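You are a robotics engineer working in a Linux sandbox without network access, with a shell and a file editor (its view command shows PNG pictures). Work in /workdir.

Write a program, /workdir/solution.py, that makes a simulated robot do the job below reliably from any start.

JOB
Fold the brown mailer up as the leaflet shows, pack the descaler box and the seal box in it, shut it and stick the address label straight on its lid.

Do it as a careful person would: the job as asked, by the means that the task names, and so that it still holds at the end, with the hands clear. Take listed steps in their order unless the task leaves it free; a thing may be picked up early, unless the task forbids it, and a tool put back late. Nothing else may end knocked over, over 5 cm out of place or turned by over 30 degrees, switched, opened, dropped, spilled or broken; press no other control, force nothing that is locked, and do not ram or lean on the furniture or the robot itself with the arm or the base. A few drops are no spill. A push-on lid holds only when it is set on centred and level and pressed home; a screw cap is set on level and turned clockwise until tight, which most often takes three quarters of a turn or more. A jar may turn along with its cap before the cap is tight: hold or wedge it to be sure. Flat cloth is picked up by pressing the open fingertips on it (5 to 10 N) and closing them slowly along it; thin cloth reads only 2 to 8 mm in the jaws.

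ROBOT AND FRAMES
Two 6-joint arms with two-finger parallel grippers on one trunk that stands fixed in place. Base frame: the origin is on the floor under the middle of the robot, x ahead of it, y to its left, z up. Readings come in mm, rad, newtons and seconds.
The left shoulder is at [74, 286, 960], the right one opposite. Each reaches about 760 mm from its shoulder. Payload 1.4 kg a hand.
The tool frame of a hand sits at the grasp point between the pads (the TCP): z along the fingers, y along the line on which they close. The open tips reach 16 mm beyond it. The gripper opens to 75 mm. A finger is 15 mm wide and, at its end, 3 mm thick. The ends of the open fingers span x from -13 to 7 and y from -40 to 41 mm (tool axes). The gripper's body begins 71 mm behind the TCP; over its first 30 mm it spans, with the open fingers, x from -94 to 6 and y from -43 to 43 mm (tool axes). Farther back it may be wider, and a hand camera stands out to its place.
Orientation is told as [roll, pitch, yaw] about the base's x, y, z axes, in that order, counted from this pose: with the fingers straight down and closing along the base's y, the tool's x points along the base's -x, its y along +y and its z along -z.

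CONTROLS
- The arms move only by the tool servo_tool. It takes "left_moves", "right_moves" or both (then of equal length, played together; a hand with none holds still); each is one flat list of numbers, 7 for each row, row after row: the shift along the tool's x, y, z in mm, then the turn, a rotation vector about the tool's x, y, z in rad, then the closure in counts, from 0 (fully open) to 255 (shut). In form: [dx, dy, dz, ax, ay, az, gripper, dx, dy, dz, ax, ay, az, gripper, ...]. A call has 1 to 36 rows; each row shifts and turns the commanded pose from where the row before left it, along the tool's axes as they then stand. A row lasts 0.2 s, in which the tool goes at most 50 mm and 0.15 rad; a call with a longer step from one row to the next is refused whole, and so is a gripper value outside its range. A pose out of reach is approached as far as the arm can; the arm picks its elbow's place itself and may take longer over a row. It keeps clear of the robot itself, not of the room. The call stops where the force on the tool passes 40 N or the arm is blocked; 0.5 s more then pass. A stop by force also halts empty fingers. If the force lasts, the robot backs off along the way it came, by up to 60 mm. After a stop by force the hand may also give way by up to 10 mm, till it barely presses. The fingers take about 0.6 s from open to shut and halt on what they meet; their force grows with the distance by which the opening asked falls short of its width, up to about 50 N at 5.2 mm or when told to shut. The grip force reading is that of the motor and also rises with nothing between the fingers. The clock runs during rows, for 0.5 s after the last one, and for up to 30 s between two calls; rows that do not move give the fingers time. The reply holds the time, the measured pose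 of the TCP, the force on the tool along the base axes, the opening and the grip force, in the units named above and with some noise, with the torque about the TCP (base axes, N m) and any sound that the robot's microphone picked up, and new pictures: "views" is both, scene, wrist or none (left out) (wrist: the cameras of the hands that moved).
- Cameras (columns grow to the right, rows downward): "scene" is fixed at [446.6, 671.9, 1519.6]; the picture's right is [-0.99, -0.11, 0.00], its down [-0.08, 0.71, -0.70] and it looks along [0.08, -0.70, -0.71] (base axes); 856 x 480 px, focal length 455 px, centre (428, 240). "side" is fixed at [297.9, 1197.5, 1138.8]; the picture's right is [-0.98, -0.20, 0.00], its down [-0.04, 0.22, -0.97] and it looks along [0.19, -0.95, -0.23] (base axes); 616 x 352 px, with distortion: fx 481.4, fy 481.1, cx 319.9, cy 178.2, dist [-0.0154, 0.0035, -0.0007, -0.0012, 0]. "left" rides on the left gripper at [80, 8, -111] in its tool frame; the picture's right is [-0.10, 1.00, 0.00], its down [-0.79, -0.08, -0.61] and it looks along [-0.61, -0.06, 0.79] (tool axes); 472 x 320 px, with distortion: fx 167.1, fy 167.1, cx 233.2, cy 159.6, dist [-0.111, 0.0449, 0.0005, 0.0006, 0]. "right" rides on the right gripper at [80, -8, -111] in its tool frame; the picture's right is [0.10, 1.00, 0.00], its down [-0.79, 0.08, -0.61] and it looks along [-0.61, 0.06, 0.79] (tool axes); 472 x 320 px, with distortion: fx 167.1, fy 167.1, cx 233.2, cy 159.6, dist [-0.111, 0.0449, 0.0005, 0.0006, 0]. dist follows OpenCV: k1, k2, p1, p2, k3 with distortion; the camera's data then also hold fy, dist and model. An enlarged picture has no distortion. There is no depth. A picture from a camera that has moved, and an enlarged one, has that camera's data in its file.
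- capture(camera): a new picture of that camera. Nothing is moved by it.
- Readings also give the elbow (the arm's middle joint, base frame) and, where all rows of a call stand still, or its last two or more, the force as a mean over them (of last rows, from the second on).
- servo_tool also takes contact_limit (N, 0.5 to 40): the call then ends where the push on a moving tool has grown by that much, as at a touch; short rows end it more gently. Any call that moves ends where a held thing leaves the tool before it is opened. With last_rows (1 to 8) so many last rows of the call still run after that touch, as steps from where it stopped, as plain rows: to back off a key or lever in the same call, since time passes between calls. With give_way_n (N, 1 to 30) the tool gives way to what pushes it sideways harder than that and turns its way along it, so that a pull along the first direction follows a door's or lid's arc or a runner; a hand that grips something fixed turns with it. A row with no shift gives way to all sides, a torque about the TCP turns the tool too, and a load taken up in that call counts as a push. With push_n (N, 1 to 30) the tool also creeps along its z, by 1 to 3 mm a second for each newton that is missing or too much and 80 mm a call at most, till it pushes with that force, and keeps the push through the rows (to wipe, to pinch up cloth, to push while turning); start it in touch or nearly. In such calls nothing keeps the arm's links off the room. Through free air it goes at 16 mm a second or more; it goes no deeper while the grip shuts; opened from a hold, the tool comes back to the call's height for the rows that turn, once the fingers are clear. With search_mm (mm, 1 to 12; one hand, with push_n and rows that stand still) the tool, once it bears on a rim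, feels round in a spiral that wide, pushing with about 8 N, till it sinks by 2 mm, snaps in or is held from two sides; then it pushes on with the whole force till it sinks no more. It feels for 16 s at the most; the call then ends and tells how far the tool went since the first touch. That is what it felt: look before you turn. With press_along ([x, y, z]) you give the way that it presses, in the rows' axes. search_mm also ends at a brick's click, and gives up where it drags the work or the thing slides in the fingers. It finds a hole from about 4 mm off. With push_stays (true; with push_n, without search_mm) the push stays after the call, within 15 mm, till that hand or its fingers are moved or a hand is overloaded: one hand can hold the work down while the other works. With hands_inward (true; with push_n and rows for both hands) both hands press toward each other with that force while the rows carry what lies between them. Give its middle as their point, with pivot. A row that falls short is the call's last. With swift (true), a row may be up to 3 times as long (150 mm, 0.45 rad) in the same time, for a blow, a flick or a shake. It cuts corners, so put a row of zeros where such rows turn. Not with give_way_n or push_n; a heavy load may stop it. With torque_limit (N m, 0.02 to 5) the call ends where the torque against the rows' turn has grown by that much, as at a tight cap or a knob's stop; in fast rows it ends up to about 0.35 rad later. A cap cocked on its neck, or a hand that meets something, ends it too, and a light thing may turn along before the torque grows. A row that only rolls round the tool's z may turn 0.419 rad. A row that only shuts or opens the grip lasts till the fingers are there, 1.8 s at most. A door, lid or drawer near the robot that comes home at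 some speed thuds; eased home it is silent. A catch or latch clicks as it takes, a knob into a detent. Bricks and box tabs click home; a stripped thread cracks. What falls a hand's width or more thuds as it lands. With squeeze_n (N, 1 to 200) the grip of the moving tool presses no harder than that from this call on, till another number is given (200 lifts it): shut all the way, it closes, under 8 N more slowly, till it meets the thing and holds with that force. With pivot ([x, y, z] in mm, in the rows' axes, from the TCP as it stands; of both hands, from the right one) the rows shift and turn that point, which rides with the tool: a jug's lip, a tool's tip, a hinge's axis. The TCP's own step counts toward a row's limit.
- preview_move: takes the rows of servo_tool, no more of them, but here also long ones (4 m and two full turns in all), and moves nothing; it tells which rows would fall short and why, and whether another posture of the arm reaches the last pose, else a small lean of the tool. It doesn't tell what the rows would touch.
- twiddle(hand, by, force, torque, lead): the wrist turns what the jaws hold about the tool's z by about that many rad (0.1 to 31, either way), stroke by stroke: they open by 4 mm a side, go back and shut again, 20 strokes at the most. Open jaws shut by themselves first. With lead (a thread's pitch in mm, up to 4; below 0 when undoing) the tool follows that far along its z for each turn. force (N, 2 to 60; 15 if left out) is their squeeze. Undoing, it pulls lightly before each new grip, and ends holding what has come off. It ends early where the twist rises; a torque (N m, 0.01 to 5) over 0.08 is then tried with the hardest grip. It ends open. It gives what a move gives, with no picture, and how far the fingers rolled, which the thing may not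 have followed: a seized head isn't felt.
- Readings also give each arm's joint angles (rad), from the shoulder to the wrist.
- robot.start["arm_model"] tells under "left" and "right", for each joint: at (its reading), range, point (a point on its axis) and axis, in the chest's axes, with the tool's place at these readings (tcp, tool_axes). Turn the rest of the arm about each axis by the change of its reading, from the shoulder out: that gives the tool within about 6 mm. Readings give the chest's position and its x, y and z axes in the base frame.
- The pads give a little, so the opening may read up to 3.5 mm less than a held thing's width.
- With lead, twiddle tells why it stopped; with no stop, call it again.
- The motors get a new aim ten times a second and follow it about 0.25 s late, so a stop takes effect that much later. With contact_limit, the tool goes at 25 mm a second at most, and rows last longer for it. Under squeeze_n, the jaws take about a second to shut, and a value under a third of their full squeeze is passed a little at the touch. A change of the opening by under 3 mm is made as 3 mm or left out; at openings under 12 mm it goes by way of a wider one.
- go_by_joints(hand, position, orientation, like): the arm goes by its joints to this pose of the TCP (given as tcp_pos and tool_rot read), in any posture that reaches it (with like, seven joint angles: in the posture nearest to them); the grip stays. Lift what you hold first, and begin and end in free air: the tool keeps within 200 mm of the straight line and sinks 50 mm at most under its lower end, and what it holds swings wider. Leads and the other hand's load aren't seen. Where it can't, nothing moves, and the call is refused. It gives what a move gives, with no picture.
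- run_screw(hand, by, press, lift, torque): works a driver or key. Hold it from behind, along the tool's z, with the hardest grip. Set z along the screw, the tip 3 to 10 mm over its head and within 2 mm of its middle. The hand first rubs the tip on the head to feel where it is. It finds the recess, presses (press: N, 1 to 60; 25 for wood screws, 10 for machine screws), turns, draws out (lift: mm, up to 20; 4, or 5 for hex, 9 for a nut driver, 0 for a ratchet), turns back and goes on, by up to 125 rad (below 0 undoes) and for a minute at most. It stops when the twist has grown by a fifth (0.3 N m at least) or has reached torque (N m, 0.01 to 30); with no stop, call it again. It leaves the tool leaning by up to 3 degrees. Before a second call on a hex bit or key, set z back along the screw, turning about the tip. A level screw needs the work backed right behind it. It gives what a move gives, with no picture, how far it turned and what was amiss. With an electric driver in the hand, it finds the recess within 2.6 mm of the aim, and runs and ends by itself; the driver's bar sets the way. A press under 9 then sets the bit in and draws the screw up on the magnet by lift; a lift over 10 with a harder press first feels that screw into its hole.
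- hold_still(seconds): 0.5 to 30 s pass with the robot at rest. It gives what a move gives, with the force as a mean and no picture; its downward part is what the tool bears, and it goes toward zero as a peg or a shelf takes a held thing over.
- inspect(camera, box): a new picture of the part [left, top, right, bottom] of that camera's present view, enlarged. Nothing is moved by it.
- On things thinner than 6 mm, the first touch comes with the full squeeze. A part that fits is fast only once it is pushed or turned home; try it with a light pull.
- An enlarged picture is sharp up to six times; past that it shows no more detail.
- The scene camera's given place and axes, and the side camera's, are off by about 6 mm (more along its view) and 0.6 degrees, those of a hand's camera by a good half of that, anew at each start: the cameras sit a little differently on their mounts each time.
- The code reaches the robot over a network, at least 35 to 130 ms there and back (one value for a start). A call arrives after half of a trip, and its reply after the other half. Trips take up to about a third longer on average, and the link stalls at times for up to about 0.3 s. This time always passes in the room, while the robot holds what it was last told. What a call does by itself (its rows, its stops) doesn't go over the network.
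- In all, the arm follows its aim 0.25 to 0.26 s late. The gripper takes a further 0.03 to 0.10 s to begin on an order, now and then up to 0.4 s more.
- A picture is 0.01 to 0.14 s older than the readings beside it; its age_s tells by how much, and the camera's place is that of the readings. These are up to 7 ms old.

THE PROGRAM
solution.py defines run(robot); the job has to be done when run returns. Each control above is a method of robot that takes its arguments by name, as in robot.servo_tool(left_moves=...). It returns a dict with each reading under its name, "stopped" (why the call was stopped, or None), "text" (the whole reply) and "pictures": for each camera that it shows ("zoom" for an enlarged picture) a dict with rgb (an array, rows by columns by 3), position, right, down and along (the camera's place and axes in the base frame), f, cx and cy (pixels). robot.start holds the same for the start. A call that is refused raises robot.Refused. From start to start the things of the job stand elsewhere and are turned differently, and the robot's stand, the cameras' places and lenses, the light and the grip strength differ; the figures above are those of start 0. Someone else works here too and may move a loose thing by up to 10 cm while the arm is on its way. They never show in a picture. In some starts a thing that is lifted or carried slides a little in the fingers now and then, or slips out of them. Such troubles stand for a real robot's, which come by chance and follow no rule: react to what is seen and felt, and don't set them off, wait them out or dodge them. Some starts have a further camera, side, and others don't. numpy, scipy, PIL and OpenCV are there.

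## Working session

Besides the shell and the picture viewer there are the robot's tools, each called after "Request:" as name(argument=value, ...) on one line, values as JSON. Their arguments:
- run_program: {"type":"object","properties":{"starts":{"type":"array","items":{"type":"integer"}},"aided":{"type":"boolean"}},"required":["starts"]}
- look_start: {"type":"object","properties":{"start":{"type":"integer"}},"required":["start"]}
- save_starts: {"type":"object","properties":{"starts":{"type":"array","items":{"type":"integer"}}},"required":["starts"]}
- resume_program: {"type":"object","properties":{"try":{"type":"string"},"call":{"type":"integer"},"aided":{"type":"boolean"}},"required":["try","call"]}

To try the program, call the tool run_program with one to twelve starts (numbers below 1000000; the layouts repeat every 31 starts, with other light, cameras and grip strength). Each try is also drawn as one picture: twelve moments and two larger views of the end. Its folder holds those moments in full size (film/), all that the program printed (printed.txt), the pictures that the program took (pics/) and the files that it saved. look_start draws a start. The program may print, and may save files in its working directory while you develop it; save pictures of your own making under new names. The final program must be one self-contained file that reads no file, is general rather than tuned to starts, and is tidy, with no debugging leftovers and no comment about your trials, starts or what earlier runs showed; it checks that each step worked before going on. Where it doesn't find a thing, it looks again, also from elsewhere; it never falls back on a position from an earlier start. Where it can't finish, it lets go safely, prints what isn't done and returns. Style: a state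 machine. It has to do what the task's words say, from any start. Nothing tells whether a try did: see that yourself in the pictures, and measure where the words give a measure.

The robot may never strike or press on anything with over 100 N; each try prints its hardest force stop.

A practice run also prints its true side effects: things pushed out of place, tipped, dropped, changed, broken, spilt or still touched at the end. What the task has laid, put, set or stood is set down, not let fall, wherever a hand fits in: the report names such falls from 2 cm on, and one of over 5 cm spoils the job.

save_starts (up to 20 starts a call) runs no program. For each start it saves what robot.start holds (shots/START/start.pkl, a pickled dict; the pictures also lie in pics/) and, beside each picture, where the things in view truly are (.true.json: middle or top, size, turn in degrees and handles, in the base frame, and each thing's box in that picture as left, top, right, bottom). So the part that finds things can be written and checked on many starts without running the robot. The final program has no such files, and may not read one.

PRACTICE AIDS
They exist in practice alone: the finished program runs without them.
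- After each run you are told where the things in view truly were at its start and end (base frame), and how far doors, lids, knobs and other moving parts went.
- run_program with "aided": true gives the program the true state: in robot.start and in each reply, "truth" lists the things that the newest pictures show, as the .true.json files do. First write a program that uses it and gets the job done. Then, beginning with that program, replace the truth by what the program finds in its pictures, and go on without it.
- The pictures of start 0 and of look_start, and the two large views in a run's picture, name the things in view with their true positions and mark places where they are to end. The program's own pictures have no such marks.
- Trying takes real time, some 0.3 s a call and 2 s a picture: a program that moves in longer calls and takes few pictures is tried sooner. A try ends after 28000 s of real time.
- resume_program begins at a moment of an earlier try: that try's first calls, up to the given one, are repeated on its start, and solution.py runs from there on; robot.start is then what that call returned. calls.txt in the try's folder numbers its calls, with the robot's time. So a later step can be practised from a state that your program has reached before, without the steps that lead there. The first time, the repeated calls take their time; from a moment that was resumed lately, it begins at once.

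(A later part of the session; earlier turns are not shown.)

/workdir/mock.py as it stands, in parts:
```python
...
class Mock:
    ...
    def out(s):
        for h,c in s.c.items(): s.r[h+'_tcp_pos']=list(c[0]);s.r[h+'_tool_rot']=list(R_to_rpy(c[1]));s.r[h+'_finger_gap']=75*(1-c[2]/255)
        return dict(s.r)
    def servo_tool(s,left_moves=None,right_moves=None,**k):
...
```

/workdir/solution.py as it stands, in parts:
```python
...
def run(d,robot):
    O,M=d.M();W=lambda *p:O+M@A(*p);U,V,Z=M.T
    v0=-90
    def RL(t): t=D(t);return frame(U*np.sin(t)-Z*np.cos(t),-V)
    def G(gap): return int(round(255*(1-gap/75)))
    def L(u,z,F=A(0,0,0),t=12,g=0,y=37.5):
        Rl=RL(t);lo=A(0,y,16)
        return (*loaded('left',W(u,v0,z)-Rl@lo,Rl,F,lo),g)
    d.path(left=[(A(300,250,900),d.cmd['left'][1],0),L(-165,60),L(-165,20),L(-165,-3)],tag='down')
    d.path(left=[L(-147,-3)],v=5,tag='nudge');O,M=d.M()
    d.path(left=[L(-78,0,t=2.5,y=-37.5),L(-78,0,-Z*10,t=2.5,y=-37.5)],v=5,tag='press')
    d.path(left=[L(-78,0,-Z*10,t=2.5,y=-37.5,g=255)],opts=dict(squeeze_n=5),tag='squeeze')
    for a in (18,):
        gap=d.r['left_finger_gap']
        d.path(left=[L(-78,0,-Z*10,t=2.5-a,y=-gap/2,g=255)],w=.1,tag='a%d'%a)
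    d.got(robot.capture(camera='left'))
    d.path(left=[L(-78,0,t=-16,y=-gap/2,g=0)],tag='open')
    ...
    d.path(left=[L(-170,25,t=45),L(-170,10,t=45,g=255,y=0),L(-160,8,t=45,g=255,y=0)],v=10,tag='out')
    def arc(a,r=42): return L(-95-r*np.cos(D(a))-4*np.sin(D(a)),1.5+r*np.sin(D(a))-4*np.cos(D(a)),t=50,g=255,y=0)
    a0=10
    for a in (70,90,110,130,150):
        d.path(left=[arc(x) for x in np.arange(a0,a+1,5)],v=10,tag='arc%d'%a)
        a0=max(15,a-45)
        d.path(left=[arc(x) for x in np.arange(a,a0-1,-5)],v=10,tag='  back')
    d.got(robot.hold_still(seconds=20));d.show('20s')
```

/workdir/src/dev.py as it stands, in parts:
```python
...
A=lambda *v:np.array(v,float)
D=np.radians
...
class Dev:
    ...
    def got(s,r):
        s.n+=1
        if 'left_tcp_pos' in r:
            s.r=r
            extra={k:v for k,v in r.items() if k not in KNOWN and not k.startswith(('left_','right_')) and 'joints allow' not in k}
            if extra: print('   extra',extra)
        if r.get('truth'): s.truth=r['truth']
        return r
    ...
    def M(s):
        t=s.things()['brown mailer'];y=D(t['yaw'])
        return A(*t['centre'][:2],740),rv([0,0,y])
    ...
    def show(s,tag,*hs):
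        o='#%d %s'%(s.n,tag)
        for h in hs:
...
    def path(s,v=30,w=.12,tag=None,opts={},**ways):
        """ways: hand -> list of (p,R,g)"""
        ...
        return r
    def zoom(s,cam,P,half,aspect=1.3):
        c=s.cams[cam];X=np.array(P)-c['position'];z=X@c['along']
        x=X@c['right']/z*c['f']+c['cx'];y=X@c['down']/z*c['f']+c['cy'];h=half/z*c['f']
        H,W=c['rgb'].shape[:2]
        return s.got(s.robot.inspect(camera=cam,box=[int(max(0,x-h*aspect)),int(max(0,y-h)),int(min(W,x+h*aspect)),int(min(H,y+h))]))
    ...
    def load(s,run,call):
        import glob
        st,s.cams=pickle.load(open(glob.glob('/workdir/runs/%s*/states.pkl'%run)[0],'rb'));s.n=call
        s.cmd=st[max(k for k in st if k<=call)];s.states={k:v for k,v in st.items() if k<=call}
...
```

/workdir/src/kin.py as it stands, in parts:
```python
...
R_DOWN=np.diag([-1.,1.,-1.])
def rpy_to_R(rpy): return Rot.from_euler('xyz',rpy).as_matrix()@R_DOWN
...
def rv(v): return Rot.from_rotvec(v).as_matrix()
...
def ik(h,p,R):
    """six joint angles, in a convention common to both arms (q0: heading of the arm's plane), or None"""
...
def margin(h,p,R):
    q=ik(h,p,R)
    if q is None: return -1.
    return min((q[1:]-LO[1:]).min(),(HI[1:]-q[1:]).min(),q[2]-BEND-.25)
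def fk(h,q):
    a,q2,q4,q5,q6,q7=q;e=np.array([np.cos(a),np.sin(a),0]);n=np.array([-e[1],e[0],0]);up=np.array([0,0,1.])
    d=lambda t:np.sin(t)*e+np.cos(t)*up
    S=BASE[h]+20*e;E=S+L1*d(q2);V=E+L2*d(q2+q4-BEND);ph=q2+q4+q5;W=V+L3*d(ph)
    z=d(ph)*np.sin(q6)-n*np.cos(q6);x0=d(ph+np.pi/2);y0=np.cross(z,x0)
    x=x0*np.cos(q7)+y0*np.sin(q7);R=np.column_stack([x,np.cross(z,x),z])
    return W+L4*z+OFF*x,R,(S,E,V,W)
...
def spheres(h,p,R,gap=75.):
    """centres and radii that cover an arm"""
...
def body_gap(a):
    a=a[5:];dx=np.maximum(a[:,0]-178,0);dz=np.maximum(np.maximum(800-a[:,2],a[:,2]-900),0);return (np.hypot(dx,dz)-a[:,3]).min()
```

Request:
run_program(starts=[0], aided=true)

```text
start 0: the program ran to its end; ended at 81 s after 23 calls; force stops 0; side effects: sp box front is still touched; sp box left front ear is still touched; picture: runs/017_start0/film.png
truly, at the start (base frame, mm): brown mailer middle [424.0, 115.0, 741.0], turned -84.0 degrees; descaler box middle [561.0, -416.0, 762.0], turned -17.0 degrees; brown mailer inside top [428.0, 115.0, 743.0], turned -84.0 degrees; seal box middle [586.0, -335.0, 761.0], turned -17.0 degrees; address label middle [616.0, -241.0, 827.0], turned -17.0 degrees; brown mailer right front ear middle [345.0, -16.0, 741.0], turned to -0.0 degrees (shut 90.0, open 0.0); brown mailer front wall middle [332.0, 106.0, 741.0], turned to 0.0 degrees (shut 90.0, open 0.0); brown mailer right outer wall middle [437.0, -15.0, 741.0], turned to 0.0 degrees (shut 90.0, open 0.0); brown mailer right wall top middle [440.0, -49.0, 741.0], turned to 0.0 degrees (shut 90.0, open 0.0); brown mailer left front ear middle [321.0, 228.0, 741.0], turned to -0.0 degrees (shut 90.0, open 0.0); brown mailer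 right inner wall middle [443.0, -84.0, 741.0], turned to 0.0 degrees (shut 90.0, open 0.0); brown mailer left outer wall middle [412.0, 244.0, 741.0], turned to 0.0 degrees (shut 90.0, open 0.0); brown mailer right back ear middle [527.0, 2.0, 741.0], turned to 0.0 degrees (shut 90.0, open 0.0); brown mailer back wall middle [517.0, 124.0, 741.0], turned to -0.0 degrees (shut 90.0, open 0.0); brown mailer left wall top middle [408.0, 279.0, 741.0], turned to 0.0 degrees (shut 90.0, open 0.0); brown mailer left inner wall middle [405.0, 313.0, 741.0], turned to 0.0 degrees (shut 90.0, open 0.0)
truly, at the end (base frame, mm): brown mailer middle [425.0, 113.0, 742.0], turned -84.0 degrees; descaler box middle [561.0, -416.0, 762.0], turned -17.0 degrees; brown mailer inside top [429.0, 114.0, 743.0], turned -84.0 degrees; seal box middle [586.0, -335.0, 761.0], turned -17.0 degrees; address label middle [616.0, -241.0, 827.0], turned -17.0 degrees; brown mailer left front ear middle [325.0, 192.0, 768.0], turned to 103.3 degrees (shut 90.0, open 0.0); brown mailer front wall middle [333.0, 104.0, 741.0], turned to -0.0 degrees (shut 90.0, open 0.0); brown mailer right front ear middle [346.0, -18.0, 742.0], turned to 0.0 degrees (shut 90.0, open 0.0); brown mailer left outer wall middle [412.0, 243.0, 742.0], turned to 0.0 degrees (shut 90.0, open 0.0); brown mailer left wall top middle [408.0, 277.0, 742.0], turned to -0.0 degrees (shut 90.0, open 0.0); brown mailer right outer wall middle [438.0, -16.0, 742.0], turned to 0.0 degrees (shut 90.0, open 0.0); brown mailer left inner wall middle [405.0, 311.0, 742.0], turned to -0.0 degrees (shut 90.0, open 0.0); brown mailer right wall top middle [441.0, -51.0, 742.0], turned to -0.0 degrees (shut 90.0, open 0.0); brown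 mailer back wall middle [518.0, 122.0, 742.0], turned to -0.0 degrees (shut 90.0, open 0.0); brown mailer left back ear middle [504.0, 244.0, 742.0], turned to 0.0 degrees (shut 90.0, open 0.0); brown mailer right inner wall middle [445.0, -85.0, 742.0], turned to -0.0 degrees (shut 90.0, open 0.0)
truly, parts that move: brown mailer right front ear turns from 90 (shut) to 0 (open) degrees: -0 at the start, -0 to -0 on the way, 0 at the end; brown mailer front wall turns from 90 (shut) to 0 (open) degrees: 0 at the start, 0 to 0 on the way, -0 at the end; brown mailer right outer wall turns from 90 (shut) to 0 (open) degrees: 0 at the start, 0 to 0 on the way, 0 at the end; brown mailer right wall top turns from 90 (shut) to 0 (open) degrees: 0 at the start, 0 to 0 on the way, -0 at the end; brown mailer left front ear turns from 90 (shut) to 0 (open) degrees: -0 at the start, -0 to 143.9 on the way, 103.3 at the end; brown mailer right inner wall turns from 90 (shut) to 0 (open) degrees: 0 at the start, 0 to 0 on the way, -0 at the end; brown mailer left outer wall turns from 90 (shut) to 0 (open) degrees: 0 at the start, 0 to 0 on the way, 0 at the end; brown mailer right back ear turns from 90 (shut) to 0 (open) degrees: 0 at the start, 0 to 0 on the way, 0 at the end
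#1 down |l e0,2,3 F-0,1,2 g75  | 424,115,741 y-84 t0 
#2 nudge |l e-1,15,1 F-2,3,4 g75  | 424,115,741 y-84 t0 
#3 press |l e4,-7,15 F0,2,13 g75  | 424,115,742 y-84 t0 
#4 squeeze |l e4,-8,15 F-2,1,12 g70  | 424,115,742 y-85 t0 
#5 a18 |l e0,1,15 F-0,-0,7 g48  | 425,116,742 y-85 t0 lfe=4
#7 open |l e-2,8,6 F-0,0,1 g75  | 425,114,742 y-84 t0 lfe=4
#8 up |l e0,4,-1 F1,-0,-1 g75  | 425,113,742 y-84 t0 lfe=4
#9 pin |l e1,0,2 F-0,0,1 g75 |r e39,63,63 F-1,-1,16 g0  | 425,113,742 y-84 t0 lfe=4
#10 under |l e5,6,2 F0,2,3 g75  | 425,113,742 y-84 t0 lfe=5
#11 lift |l e3,6,-4 F2,1,-1 g75  | 425,113,742 y-84 t0 lfe=31
#12 out |l e0,2,1 F1,2,-1 g0  | 425,113,742 y-84 t0 lfe=11
#13 arc70 |l e1,6,-5 F0,2,-1 g0  | 425,113,742 y-84 t0 lfe=55
#14   back |l e0,2,-1 F-1,-1,1 g0  | 425,113,742 y-84 t0 lfe=28
#15 arc90 |l e-0,5,-4 F0,1,0 g0  | 425,113,742 y-84 t0 lfe=78
#16   back |l e-1,-0,-1 F0,-1,1 g0  | 425,113,742 y-84 t0 lfe=43
#17 arc110 |l e1,3,-3 F-1,1,-1 g0  | 425,113,742 y-84 t0 lfe=103
#18   back |l e0,0,0 F-0,-0,0 g0  | 425,113,742 y-84 t0 lfe=62
#19 arc130 |l e2,4,-0 F1,1,1 g0  | 425,113,742 y-84 t0 lfe=122
#20   back |l e1,1,-0 F-0,-1,-0 g0  | 425,113,742 y-84 t0 lfe=82
#21 arc150 |l e1,3,1 F-0,1,2 g0  | 425,113,742 y-84 t0 lfe=143
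#22   back |l e-1,-0,-2 F-1,-1,0 g0  | 425,113,742 y-84 t0 lfe=103
#23 20s  | 425,113,742 y-84 t0 lfe=103
```

```bash
cd /workdir; python3 - <<'EOF'
s=open('solution.py').read()
a=s.index("    d.path(left=[(A(300,250,900)")
s=s[:a].replace("    O,M=d.M()","    d.load('017',23);O,M=d.M()")+'''    def arc(a,r=42): return L(-95-r*np.cos(D(a))-4*np.sin(D(a)),1.5+r*np.sin(D(a))-4*np.cos(D(a)),t=50,g=255,y=0)
    d.path(left=[arc(x) for x in np.arange(100,30,-10)],v=10,tag='  back')
    d.got(robot.hold_still(seconds=10));d.show('10s')
    for a in (150,170):
        d.path(left=[arc(x) for x in np.arange(40,a+1,10)],v=10,tag='arc%d'%a)
        d.path(left=[arc(x) for x in np.arange(a,39,-10)],v=10,tag='  back')
    d.got(robot.hold_still(seconds=10));d.show('10s')
'''
open('solution.py','w').write(s)
EOF
python3 mock.py 0 017 23
```

```text
mock done
```

Request:
resume_program(try="017_start0", call=23, aided=true)

```text
start 0: the program ran to its end; ended at 118 s after 7 calls; force stops 0; side effects: sp box front is still touched; picture: runs/018_start0/film.png
truly, at the start (base frame, mm): brown mailer middle [424.0, 115.0, 741.0], turned -84.0 degrees; descaler box middle [561.0, -416.0, 762.0], turned -17.0 degrees; brown mailer inside top [428.0, 115.0, 743.0], turned -84.0 degrees; seal box middle [586.0, -335.0, 761.0], turned -17.0 degrees; address label middle [616.0, -241.0, 827.0], turned -17.0 degrees; brown mailer right front ear middle [345.0, -16.0, 741.0], turned to -0.0 degrees (shut 90.0, open 0.0); brown mailer front wall middle [332.0, 106.0, 741.0], turned to 0.0 degrees (shut 90.0, open 0.0); brown mailer right outer wall middle [437.0, -15.0, 741.0], turned to 0.0 degrees (shut 90.0, open 0.0); brown mailer right wall top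 middle [440.0, -49.0, 741.0], turned to 0.0 degrees (shut 90.0, open 0.0); brown mailer left front ear middle [321.0, 228.0, 741.0], turned to -0.0 degrees (shut 90.0, open 0.0); brown mailer right inner wall middle [443.0, -84.0, 741.0], turned to 0.0 degrees (shut 90.0, open 0.0); brown mailer left outer wall middle [412.0, 244.0, 741.0], turned to 0.0 degrees (shut 90.0, open 0.0); brown mailer right back ear middle [527.0, 2.0, 741.0], turned to 0.0 degrees (shut 90.0, open 0.0); brown mailer back wall middle [517.0, 124.0, 741.0], turned to -0.0 degrees (shut 90.0, open 0.0); brown mailer left wall top middle [408.0, 279.0, 741.0], turned to 0.0 degrees (shut 90.0, open 0.0); brown mailer left inner wall middle [405.0, 313.0, 741.0], turned to 0.0 degrees (shut 90.0, open 0.0)
truly, at the end (base frame, mm): brown mailer middle [425.0, 113.0, 742.0], turned -84.0 degrees; descaler box middle [561.0, -416.0, 762.0], turned -17.0 degrees; brown mailer inside top [429.0, 114.0, 743.0], turned -84.0 degrees; seal box middle [586.0, -335.0, 761.0], turned -17.0 degrees; address label middle [616.0, -241.0, 827.0], turned -17.0 degrees; brown mailer front wall middle [333.0, 104.0, 741.0], turned to -0.0 degrees (shut 90.0, open 0.0); brown mailer left front ear middle [324.0, 200.0, 769.0], turned to 87.1 degrees (shut 90.0, open 0.0); brown mailer left outer wall middle [412.0, 243.0, 742.0], turned to 0.0 degrees (shut 90.0, open 0.0); brown mailer right front ear middle [346.0, -18.0, 742.0], turned to 0.0 degrees (shut 90.0, open 0.0); brown mailer left wall top middle [408.0, 277.0, 742.0], turned to -0.0 degrees (shut 90.0, open 0.0); brown mailer left inner wall middle [405.0, 311.0, 742.0], turned to -0.0 degrees (shut 90.0, open 0.0); brown mailer right outer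 wall middle [438.0, -16.0, 742.0], turned to 0.0 degrees (shut 90.0, open 0.0); brown mailer right wall top middle [441.0, -51.0, 742.0], turned to -0.0 degrees (shut 90.0, open 0.0); brown mailer left back ear middle [504.0, 244.0, 742.0], turned to 0.0 degrees (shut 90.0, open 0.0); brown mailer back wall middle [518.0, 122.0, 742.0], turned to -0.0 degrees (shut 90.0, open 0.0); brown mailer right inner wall middle [445.0, -85.0, 742.0], turned to -0.0 degrees (shut 90.0, open 0.0)
truly, parts that move: brown mailer right front ear turns from 90 (shut) to 0 (open) degrees: -0 at the start, -0 to -0 on the way, 0 at the end; brown mailer front wall turns from 90 (shut) to 0 (open) degrees: 0 at the start, 0 to 0 on the way, -0 at the end; brown mailer right outer wall turns from 90 (shut) to 0 (open) degrees: 0 at the start, 0 to 0 on the way, 0 at the end; brown mailer right wall top turns from 90 (shut) to 0 (open) degrees: 0 at the start, 0 to 0 on the way, -0 at the end; brown mailer left front ear turns from 90 (shut) to 0 (open) degrees: -0 at the start, -0 to 165.4 on the way, 87.1 at the end; brown mailer right inner wall turns from 90 (shut) to 0 (open) degrees: 0 at the start, 0 to 0 on the way, -0 at the end; brown mailer left outer wall turns from 90 (shut) to 0 (open) degrees: 0 at the start, 0 to 0 on the way, 0 at the end; brown mailer right back ear turns from 90 (shut) to 0 (open) degrees: 0 at the start, 0 to 0 on the way, 0 at the end
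#24   back |l e-1,-1,0 F-1,-1,0 g0  | 425,113,742 y-84 t0 lfe=74
#25 10s  | 425,113,742 y-84 t0 lfe=74
#26 arc150 |l e1,1,1 F1,1,1 g0  | 425,113,742 y-84 t0 lfe=145
#27   back |l e0,-1,2 F-0,-1,1 g0  | 425,113,742 y-84 t0 lfe=78
#28 arc170 |l e1,0,2 F-0,1,2 g0  | 425,113,742 y-84 t0 lfe=165
#29   back |l e1,-2,0 F-2,-0,0 g0  | 425,113,742 y-84 t0 lfe=87
#30 10s  | 425,113,742 y-84 t0 lfe=87
```

```bash
cd /workdir
python3 - <<'EOF'
import json,glob,numpy as np
from scipy.optimize import least_squares
S=[]
for i in range(40):
    th={}
    for f in glob.glob(f'shots/{i}/pics/*.true.json'):
        for t in json.load(open(f))['things']: th[t['name']]=t
    pts={}
    for n,t in th.items():
        if not n.startswith('brown'): continue
        for k in('centre','pivot','top'):
            if k in t: pts[n[13:]+':'+k]=t[k][:2]
        if 'handles' in t: pts[n[13:]+':handle']=t['handles'][0][:2]
    S.append((pts,th))
names=sorted({k for p,_ in S for k in p if k!=':centre'})
def res(x):
    L=dict(zip(names,x[120:].reshape(-1,2)));L[':centre']=np.zeros(2);r=[]
    for i,(p,th) in enumerate(S):
        c,s=np.cos(x[3*i+2]),np.sin(x[3*i+2]);R=np.array([[c,-s],[s,c]])
        for k,v in p.items(): r+=list(R@L[k]+x[3*i:3*i+2]-v)
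        r.append(np.degrees(x[3*i+2])-th['brown mailer']['yaw'])
    return np.array(r)
x0=np.r_[np.ravel([[*th['brown mailer']['centre'][:2],np.radians(th['brown mailer']['yaw'])] for p,th in S]),np.zeros(2*len(names))]
x=least_squares(res,x0).x;print(res(x).std())
print('; '.join('%s %.1f %.1f'%(n,*v) for n,v in zip(names,x[120:].reshape(-1,2))))
json.dump(x[:120].reshape(-1,3).tolist(),open('truepose.json','w'))
for p,th in S:
    if 'brown mailer lid' in th: print(th['brown mailer lid'],th.get('brown mailer right lid wing'));break
EOF
```

```text
0.27337659522561153
back wall:centre 0.1 93.1; back wall:pivot -0.1 61.4; front wall:centre -0.1 -92.9; front wall:pivot -0.1 -61.6; inside:top 0.1 3.9; left back ear:centre -122.1 91.6; left back ear:handle -144.2 87.8; left back ear:pivot -94.8 93.8; left front ear:centre -122.5 -91.7; left front ear:handle -144.4 -87.8; left front ear:pivot -94.9 -93.7; left inner wall:centre -199.2 0.1; left inner wall:handle -222.3 -0.0; left inner wall:pivot -168.2 -0.1; left outer wall:centre -130.0 0.0; left outer wall:pivot -98.3 -0.0; left wall top:centre -164.8 -0.1; left wall top:pivot -161.3 -0.1; lid:centre 0.2 184.5; lid:pivot 0.1 124.3; right back ear:centre 122.4 91.6; right back ear:handle 144.4 87.6; right back ear:pivot 95.0 93.6; right front ear:centre 122.4 -91.8; right front ear:handle 144.4 -87.9; right front ear:pivot 94.8 -93.9; right inner wall:centre 199.2 -0.1; right inner wall:handle 222.4 -0.2; right inner wall:pivot 168.2 -0.2; right lid wing:centre 110.7 185.3; right lid wing:handle 133.1 198.1; right lid wing:pivot 87.0 182.7; right outer wall:centre 130.1 -0.1; right outer wall:pivot 98.3 -0.1; right wall top:centre 164.8 -0.2; right wall top:pivot 161.4 -0.2
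{'name': 'brown mailer lid', 'centre': [581.0, 248.0, 741.0], 'moves': 'turns', 'axis': [-0.45, -0.89, 0.0], 'pivot': [528.0, 275.0, 741.0], 'now': 0.0, 'shut_open': [90.0, 0.0], 'box': [203, 161, 273, 200]} {'name': 'brown mailer right lid wing', 'centre': [532.0, 149.0, 741.0], 'handles': [[534.0, 123.0, 741.0]], 'moves': 'turns', 'axis': [-0.89, 0.45, 0.0], 'pivot': [541.0, 171.0, 741.0], 'now': 0.0, 'shut_open': [90.0, 0.0], 'box': [194, 160, 216, 184]}
```

```bash
cd /workdir
cat > src/vis.py <<'EOF'
from kin import *
import cv2
from scipy.optimize import least_squares
from scipy.ndimage import map_coordinates, gaussian_filter1d
TABLE=740.
class Cam:
    def __init__(s,p):
        s.img=p['rgb'];s.pos=np.array(p['position'],float)
        u,_,vt=np.linalg.svd(np.array([p['right'],p['down'],p['along']],float).T);s.R=u@vt
        s.f=np.array([p['f'],p.get('fy',p['f'])]);s.c=np.array([p['cx'],p['cy']])-.5
        s.dist=np.array(p['dist'] if p.get('dist') is not None else np.zeros(5),float)
    def moved(s,x,about=None):
        c=object.__new__(Cam);c.__dict__.update(s.__dict__);Q=rv(x[3:6]);about=s.pos if about is None else about
        c.pos=about+Q@(s.pos-about)+x[:3];c.R=Q@s.R;return c
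    def project(s,P):
        X=(P-s.pos)@s.R;z=np.maximum(X[...,2],1e-3);x,y=X[...,0]/z,X[...,1]/z
        k1,k2,p1,p2,_=s.dist;r=np.minimum(x*x+y*y,9);k=1+k1*r+k2*r*r
        return np.stack([x*k+2*p1*x*y+p2*(r+2*x*x),y*k+p1*(r+2*y*y)+2*p2*x*y],-1)*s.f+s.c
    def inside(s,px,m=2):
        H,W=s.img.shape[:2];return (px[...,0]>m)&(px[...,0]<W-1-m)&(px[...,1]>m)&(px[...,1]<H-1-m)
def mirror(p): return [(-u,v) for u,v in p]
def whole(p): return p+mirror(p)[::-1]
EAR=[(94.8,64.5),(149,64.5),(153,68.5),(153,106),(129,120),(94.8,122)]
HALF={'outer':[(98.3,-63),(161.4,-63),(161.4,63),(98.3,63)],
      'top':[(161.4,-59),(168.2,-59),(168.2,59),(161.4,59)],
      'inner':[(168.2,-59),(230,-56),(230,56),(168.2,59)],
      'back ear':EAR,'front ear':[(u,-v) for u,v in EAR][::-1],
      'wing':[(87,128),(100,131),(115,140),(130,158),(142,178),(142,220),(87,238)]}
POLY={'base':whole([(98.3,-61.5),(98.3,61.5)]),'front':whole([(11,-124.4),(95,-124.4),(95,-61.5)]),'back':whole([(95,61.5),(95,124.4)]),
      'lid':whole([(88,124.4),(88,244.6)]),'flap':whole([(83,244.6),(83,283),(77,297),(63,303)])}
for n,p in HALF.items(): POLY['right '+n]=p;POLY['left '+n]=mirror(p)[::-1]
def outline_half():
    return [[(11,-124.4),(95,-124.4)],[(95,-122),(129,-120),(153,-106),(153,-68.5)],[(168.2,-59),(230,-56),(230,-48)],[(230,-17),(230,17)],[(230,48),(230,56),(168.2,59)],
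            [(153,68.5),(153,106),(129,120),(105,121.4)],[(115,140),(130,158),(142,178),(142,220),(90,237)],[(83,247),(83,283),(77,297),(63,303),(0,303)]]
def outline(step=4):
    P=[];N=[];K=[];k=0
    for line in outline_half():
        for a,b in zip(line[:-1],line[1:]):
            a,b=np.array(a,float),np.array(b,float);L=np.linalg.norm(b-a);n=max(1,int(L/step));t=(b-a)/L
            for x in (np.arange(n)+.5)/n:
                for s in(1,-1): p=a+(b-a)*x;P.append((s*p[0],p[1],3));N.append((s*t[1],-t[0],0));K.append(k)
            k+=1
    return np.array(P),np.array(N),np.array(K)
def brown(img): i=img.astype(np.float32);return i[...,0]-i[...,2]
def find_edges(feat,px,nrm,reach,sigma=.8):
    t=np.arange(-reach-2,reach+2.01,.5);S=px[:,None]+t[None,:,None]*nrm[:,None];tan=nrm[:,::-1]*[1,-1]
    prof=sum(map_coordinates(feat,[(S+k*tan[:,None])[...,1],(S+k*tan[:,None])[...,0]],order=1,mode='nearest') for k in(-1,0,1))/3
    g=-gaussian_filter1d(prof,sigma*2,axis=1,order=1)*2;i=4+np.argmax(g[:,4:-4],1);r=np.arange(len(i))
    a,b,c=g[r,i-1],g[r,i],g[r,i+1];off=np.clip(.5*(a-c)/np.minimum(a-2*b+c,-1e-6),-1,1)
    return t[i]+off*.5,b
def fit_camera(cam,P,N,prior,reaches=(20,10,5,3),mask=None,about=None):
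    feat=brown(cam.img);x=np.zeros(6)
    for reach in reaches:
        c=cam.moved(x,about);px=c.project(P);t=c.project(P+np.cross([0,0,1],N))-px;n=t[:,::-1]*[1,-1]
        n*=np.sign(((c.project(P+N)-px)*n).sum(1))[:,None];n/=np.linalg.norm(n,axis=1)[:,None]+1e-9
        ok=c.inside(px,4)&((P-c.pos)@c.R[:,2]>30)
        if mask is not None: ok[ok]=~mask[px[ok,1].astype(int),px[ok,0].astype(int)]
        if ok.sum()<20: return None
        d,g=find_edges(feat,px[ok],n[ok],reach);good=g>.4*np.percentile(g,75);idx=np.where(ok)[0][good]
        tgt=px[idx]+d[good,None]*n[idx]
        res=lambda x:((cam.moved(x,about).project(P[idx])-tgt)*n[idx]).sum(1)
        sol=least_squares(lambda x:np.r_[res(x),.3*x/prior],x,loss='cauchy',f_scale=max(.3,reach/6),x_scale=prior);x=sol.x
    return cam.moved(x,about),x,idx,res(x),sol.jac
EOF
python3 - <<'EOF'
s=open('src/dev.py').read()
s=s.replace("    def zoom(s,","""    def jmove(s,tag=None,**goals):
        ways={}
        for h,(p,R,g) in goals.items():
            q0,q1=ik(h,*s.cmd[h][:2]),ik(h,p,R);ways[h]=[(*fk(h,q0+(q1-q0)*t)[:2],g) for t in np.linspace(0,1,7)[1:]]
        return s.path(v=45,w=.145,tag=tag,**ways)
    def zoom(s,""")
open('src/dev.py','w').write(s)
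EOF
cat > solution.py <<'EOF'
import sys; sys.path.insert(0,'/workdir/src')
from dev import *
@experiment
def run(d,robot):
    O,M=d.M();W=lambda *p:O+M@A(*p);rng=np.random.default_rng(int(O[0]));shots=[]
    park={'left':(A(230,520,900),rpy_to_R([0,0,.9]),0),'right':(A(230,-520,920),rpy_to_R([0,0,-.9]),0)}
    d.jmove(**park)
    shots.append(('scene',d.zoom('scene',W(0,90,0),260)['pictures']['zoom'],d.r))
    for h in('left','right'):
        poses=[]
        while len(poses)<20:
            p=W(rng.uniform(-180,180),rng.uniform(-150,120),rng.uniform(45,130));R=rpy_to_R([rng.uniform(-.7,.7),rng.uniform(-.6,.3),rng.uniform(-2.2,2.2)])
            if margin(h,p,R)<.1 or p[1]<60: continue
            sp=spheres(h,p,R);look=R@A(-.61,0,.79);c=p+R@A(80,0,-111);hit=c+look*(740-c[2])/look[2]
            if (sp[:,2]-sp[:,3]).min()<765 or body_gap(sp)<30 or look[2]>-.5 or np.linalg.norm(hit-W(0,60,0))>170: continue
            poses.append((p,R))
        poses.sort(key=lambda x:ik(h,*x)[5]+ik(h,*x)[4])
        d.jmove(**{h:(A(330,60 if h=='right' else 200,900),R_DOWN,0)})
        for k,(p,R) in enumerate(poses):
            d.jmove(**{h:(p,R,255 if k%5==4 else 0)});r=d.got(robot.capture(camera=h));shots.append((h,r['pictures'].get(h),{k:v for k,v in d.r.items() if k!='pictures'},list(d.cmd[h])))
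        d.jmove(**{h:(A(330,60 if h=='right' else 200,900),R_DOWN,0)});d.jmove(**{h:park[h]})
    pickle.dump(shots,open('shots.pkl','wb'))
EOF
sed -i "s/return dict(s.r)/return dict(s.r,pictures={'zoom':0})/" mock.py; for i in 0 31 24 13; do python3 mock.py $i; done
```

```text
mock done
mock done
mock done
mock done
```

```bash
cd /workdir && ls && cat solution.py && cat src/dev.py
```

```text
an_probe.py
idk.py
mock.py
mont.py
pics
rect.py
runs
shots
solution.py
src
start0
state_a.pkl
state_b.pkl
truepose.json
import sys; sys.path.insert(0,'/workdir/src')
from dev import *
@experiment
def run(d,robot):
    O,M=d.M();W=lambda *p:O+M@A(*p);rng=np.random.default_rng(int(O[0]));shots=[]
    park={'left':(A(230,520,900),rpy_to_R([0,0,.9]),0),'right':(A(230,-520,920),rpy_to_R([0,0,-.9]),0)}
    d.jmove(**park)
    shots.append(('scene',d.zoom('scene',W(0,90,0),260)['pictures']['zoom'],d.r))
    for h in('left','right'):
        poses=[]
        while len(poses)<20:
            p=W(rng.uniform(-180,180),rng.uniform(-150,120),rng.uniform(45,130));R=rpy_to_R([rng.uniform(-.7,.7),rng.uniform(-.6,.3),rng.uniform(-2.2,2.2)])
            if margin(h,p,R)<.1 or p[1]<60: continue
            sp=spheres(h,p,R);look=R@A(-.61,0,.79);c=p+R@A(80,0,-111);hit=c+look*(740-c[2])/look[2]
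            if (sp[:,2]-sp[:,3]).min()<765 or body_gap(sp)<30 or look[2]>-.5 or np.linalg.norm(hit-W(0,60,0))>170: continue
            poses.append((p,R))
        poses.sort(key=lambda x:ik(h,*x)[5]+ik(h,*x)[4])
        d.jmove(**{h:(A(330,60 if h=='right' else 200,900),R_DOWN,0)})
        for k,(p,R) in enumerate(poses):
            d.jmove(**{h:(p,R,255 if k%5==4 else 0)});r=d.got(robot.capture(camera=h));shots.append((h,r['pictures'].get(h),{k:v for k,v in d.r.items() if k!='pictures'},list(d.cmd[h])))
        d.jmove(**{h:(A(330,60 if h=='right' else 200,900),R_DOWN,0)});d.jmove(**{h:park[h]})
    pickle.dump(shots,open('shots.pkl','wb'))
from kin import *
import pickle,cv2
np.set_printoptions(precision=1,suppress=True,linewidth=200)
A=lambda *v:np.array(v,float)
D=np.radians
def frame(z,x):
    z=np.array(z,float);z/=np.linalg.norm(z);x=np.array(x,float);x=x-z*(x@z);x/=np.linalg.norm(x)
    return np.column_stack([x,np.cross(z,x),z])
SHORT={'front wall':'F','back wall':'B','right front ear':'rfe','left front ear':'lfe','right back ear':'rbe','left back ear':'lbe','right outer wall':'RO','left outer wall':'LO','right wall top':'RT','left wall top':'LT','right inner wall':'RI','left inner wall':'LI','lid':'LID','right lid wing':'rw','left lid wing':'lw'}
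KNOWN={'stopped','text','time_s','pictures','truth','chest position','chest axes'}
class Short(Exception): pass
class Dev:
    def __init__(s,robot,cmd=None):
        s.robot=robot;s.r=robot.start;s.log=[];s.states={}
        s.cmd=cmd or {h:[*s.meas(h),int(round(255*(1-s.r[h+'_finger_gap']/75)))] for h in('left','right')}
        s.cams={k:v for k,v in robot.start['pictures'].items()};s.n=0;s.truth=s.r.get('truth')
    def meas(s,h): return np.array(s.r[h+'_tcp_pos']),rpy_to_R(s.r[h+'_tool_rot'])
    def got(s,r):
        s.n+=1
        if 'left_tcp_pos' in r:
            s.r=r
            extra={k:v for k,v in r.items() if k not in KNOWN and not k.startswith(('left_','right_')) and 'joints allow' not in k}
            if extra: print('   extra',extra)
        if r.get('truth'): s.truth=r['truth']
        return r
    def things(s):
        t=s.truth;t=t['things'] if isinstance(t,dict) else t
        return {x['name']:x for x in t or []}
    def M(s):
        t=s.things()['brown mailer'];y=D(t['yaw'])
        return A(*t['centre'][:2],740),rv([0,0,y])
    def angles(s):
        th=s.things();m=th.get('brown mailer',{})
        return '%s y%d t%d '%(','.join(str(int(v)) for v in m.get('centre',[])),m.get('yaw',0),m.get('tilt',0))+' '.join('%s=%d'%(SHORT.get(n[13:],n[13:]),t['now']) for n,t in sorted(th.items()) if 'now' in t and abs(t['now'])>=1)
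    def show(s,tag,*hs):
        o='#%d %s'%(s.n,tag)
        for h in hs:
            p,R=s.meas(h);f=lambda v:','.join('%.0f'%x for x in v);o+=' |%s e%s F%s g%.0f'%(h[0],f(p-s.cmd[h][0]),f(s.r[h+'_contact_force']),s.r[h+'_finger_gap'])
        print(o,s.r['stopped'] or '','|',s.angles() if s.truth else '')
    def path(s,v=30,w=.12,tag=None,opts={},**ways):
        """ways: hand -> list of (p,R,g)"""
        K=max(len(x) for x in ways.values());rows={h:[] for h in ways}
        cur={h:list(s.cmd[h]) for h in ways}
        for k in range(K):
            tg={h:ways[h][min(k,len(ways[h])-1)] for h in ways};n=1
            for h in ways:
                n=max(n,int(np.ceil(max(np.linalg.norm(tg[h][0]-cur[h][0])/v,np.linalg.norm(logR(cur[h][1].T@tg[h][1]))/w)-1e-9)))
            for h in ways:
                p0,R0,g0=cur[h];p1,R1,g1=tg[h];ww=logR(R0.T@R1);R=R0
                if margin(h,p1,R1)<0: print('!! unreachable',h,p1,np.degrees(ik(h,p1,R1)) if ik(h,p1,R1) is not None else None)
                for i in range(n):
                    rows[h].append([float(x) for x in list(R.T@(p1-p0)/n)+list(ww/n)+[g1]]);R=R@rv(ww/n)
                cur[h]=[np.array(p1,float),R1,g1]
        N=len(next(iter(rows.values())))
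        for a in range(0,N,36):
            r=s.got(s.robot.servo_tool(views='none',**{h+'_moves':sum(rows[h][a:a+36],[]) for h in ways},**opts))
            if any('out of reach' in k for k in r): raise Short('short at %s'%tag)
            if r['stopped']:
                for h in ways: cur[h][:2]=s.meas(h)
                break
        for h in ways: s.cmd[h]=cur[h]
        s.states[s.n]={h:list(c) for h,c in s.cmd.items()}
        s.log.append(({h:list(c) for h,c in s.cmd.items()},{k:v for k,v in s.r.items() if k!='pictures'},list(ways)))
        if tag: s.show(tag,*ways)
        return r
    def jmove(s,tag=None,**goals):
        ways={}
        for h,(p,R,g) in goals.items():
            q0,q1=ik(h,*s.cmd[h][:2]),ik(h,p,R);ways[h]=[(*fk(h,q0+(q1-q0)*t)[:2],g) for t in np.linspace(0,1,7)[1:]]
        return s.path(v=45,w=.145,tag=tag,**ways)
    def zoom(s,cam,P,half,aspect=1.3):
        c=s.cams[cam];X=np.array(P)-c['position'];z=X@c['along']
        x=X@c['right']/z*c['f']+c['cx'];y=X@c['down']/z*c['f']+c['cy'];h=half/z*c['f']
        H,W=c['rgb'].shape[:2]
        return s.got(s.robot.inspect(camera=cam,box=[int(max(0,x-h*aspect)),int(max(0,y-h)),int(min(W,x+h*aspect)),int(min(H,y+h))]))
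    def save(s,name=None):
        pickle.dump((s.states,s.cams),open('states.pkl','wb'));pickle.dump(s.log,open('log.pkl','wb'))
    def load(s,run,call):
        import glob
        st,s.cams=pickle.load(open(glob.glob('/workdir/runs/%s*/states.pkl'%run)[0],'rb'));s.n=call
        s.cmd=st[max(k for k in st if k<=call)];s.states={k:v for k,v in st.items() if k<=call}
def experiment(f):
    def run(robot):
        d=Dev(robot)
        try: f(d,robot)
        except Short as e: print(e)
        finally: d.save()
    return run
```

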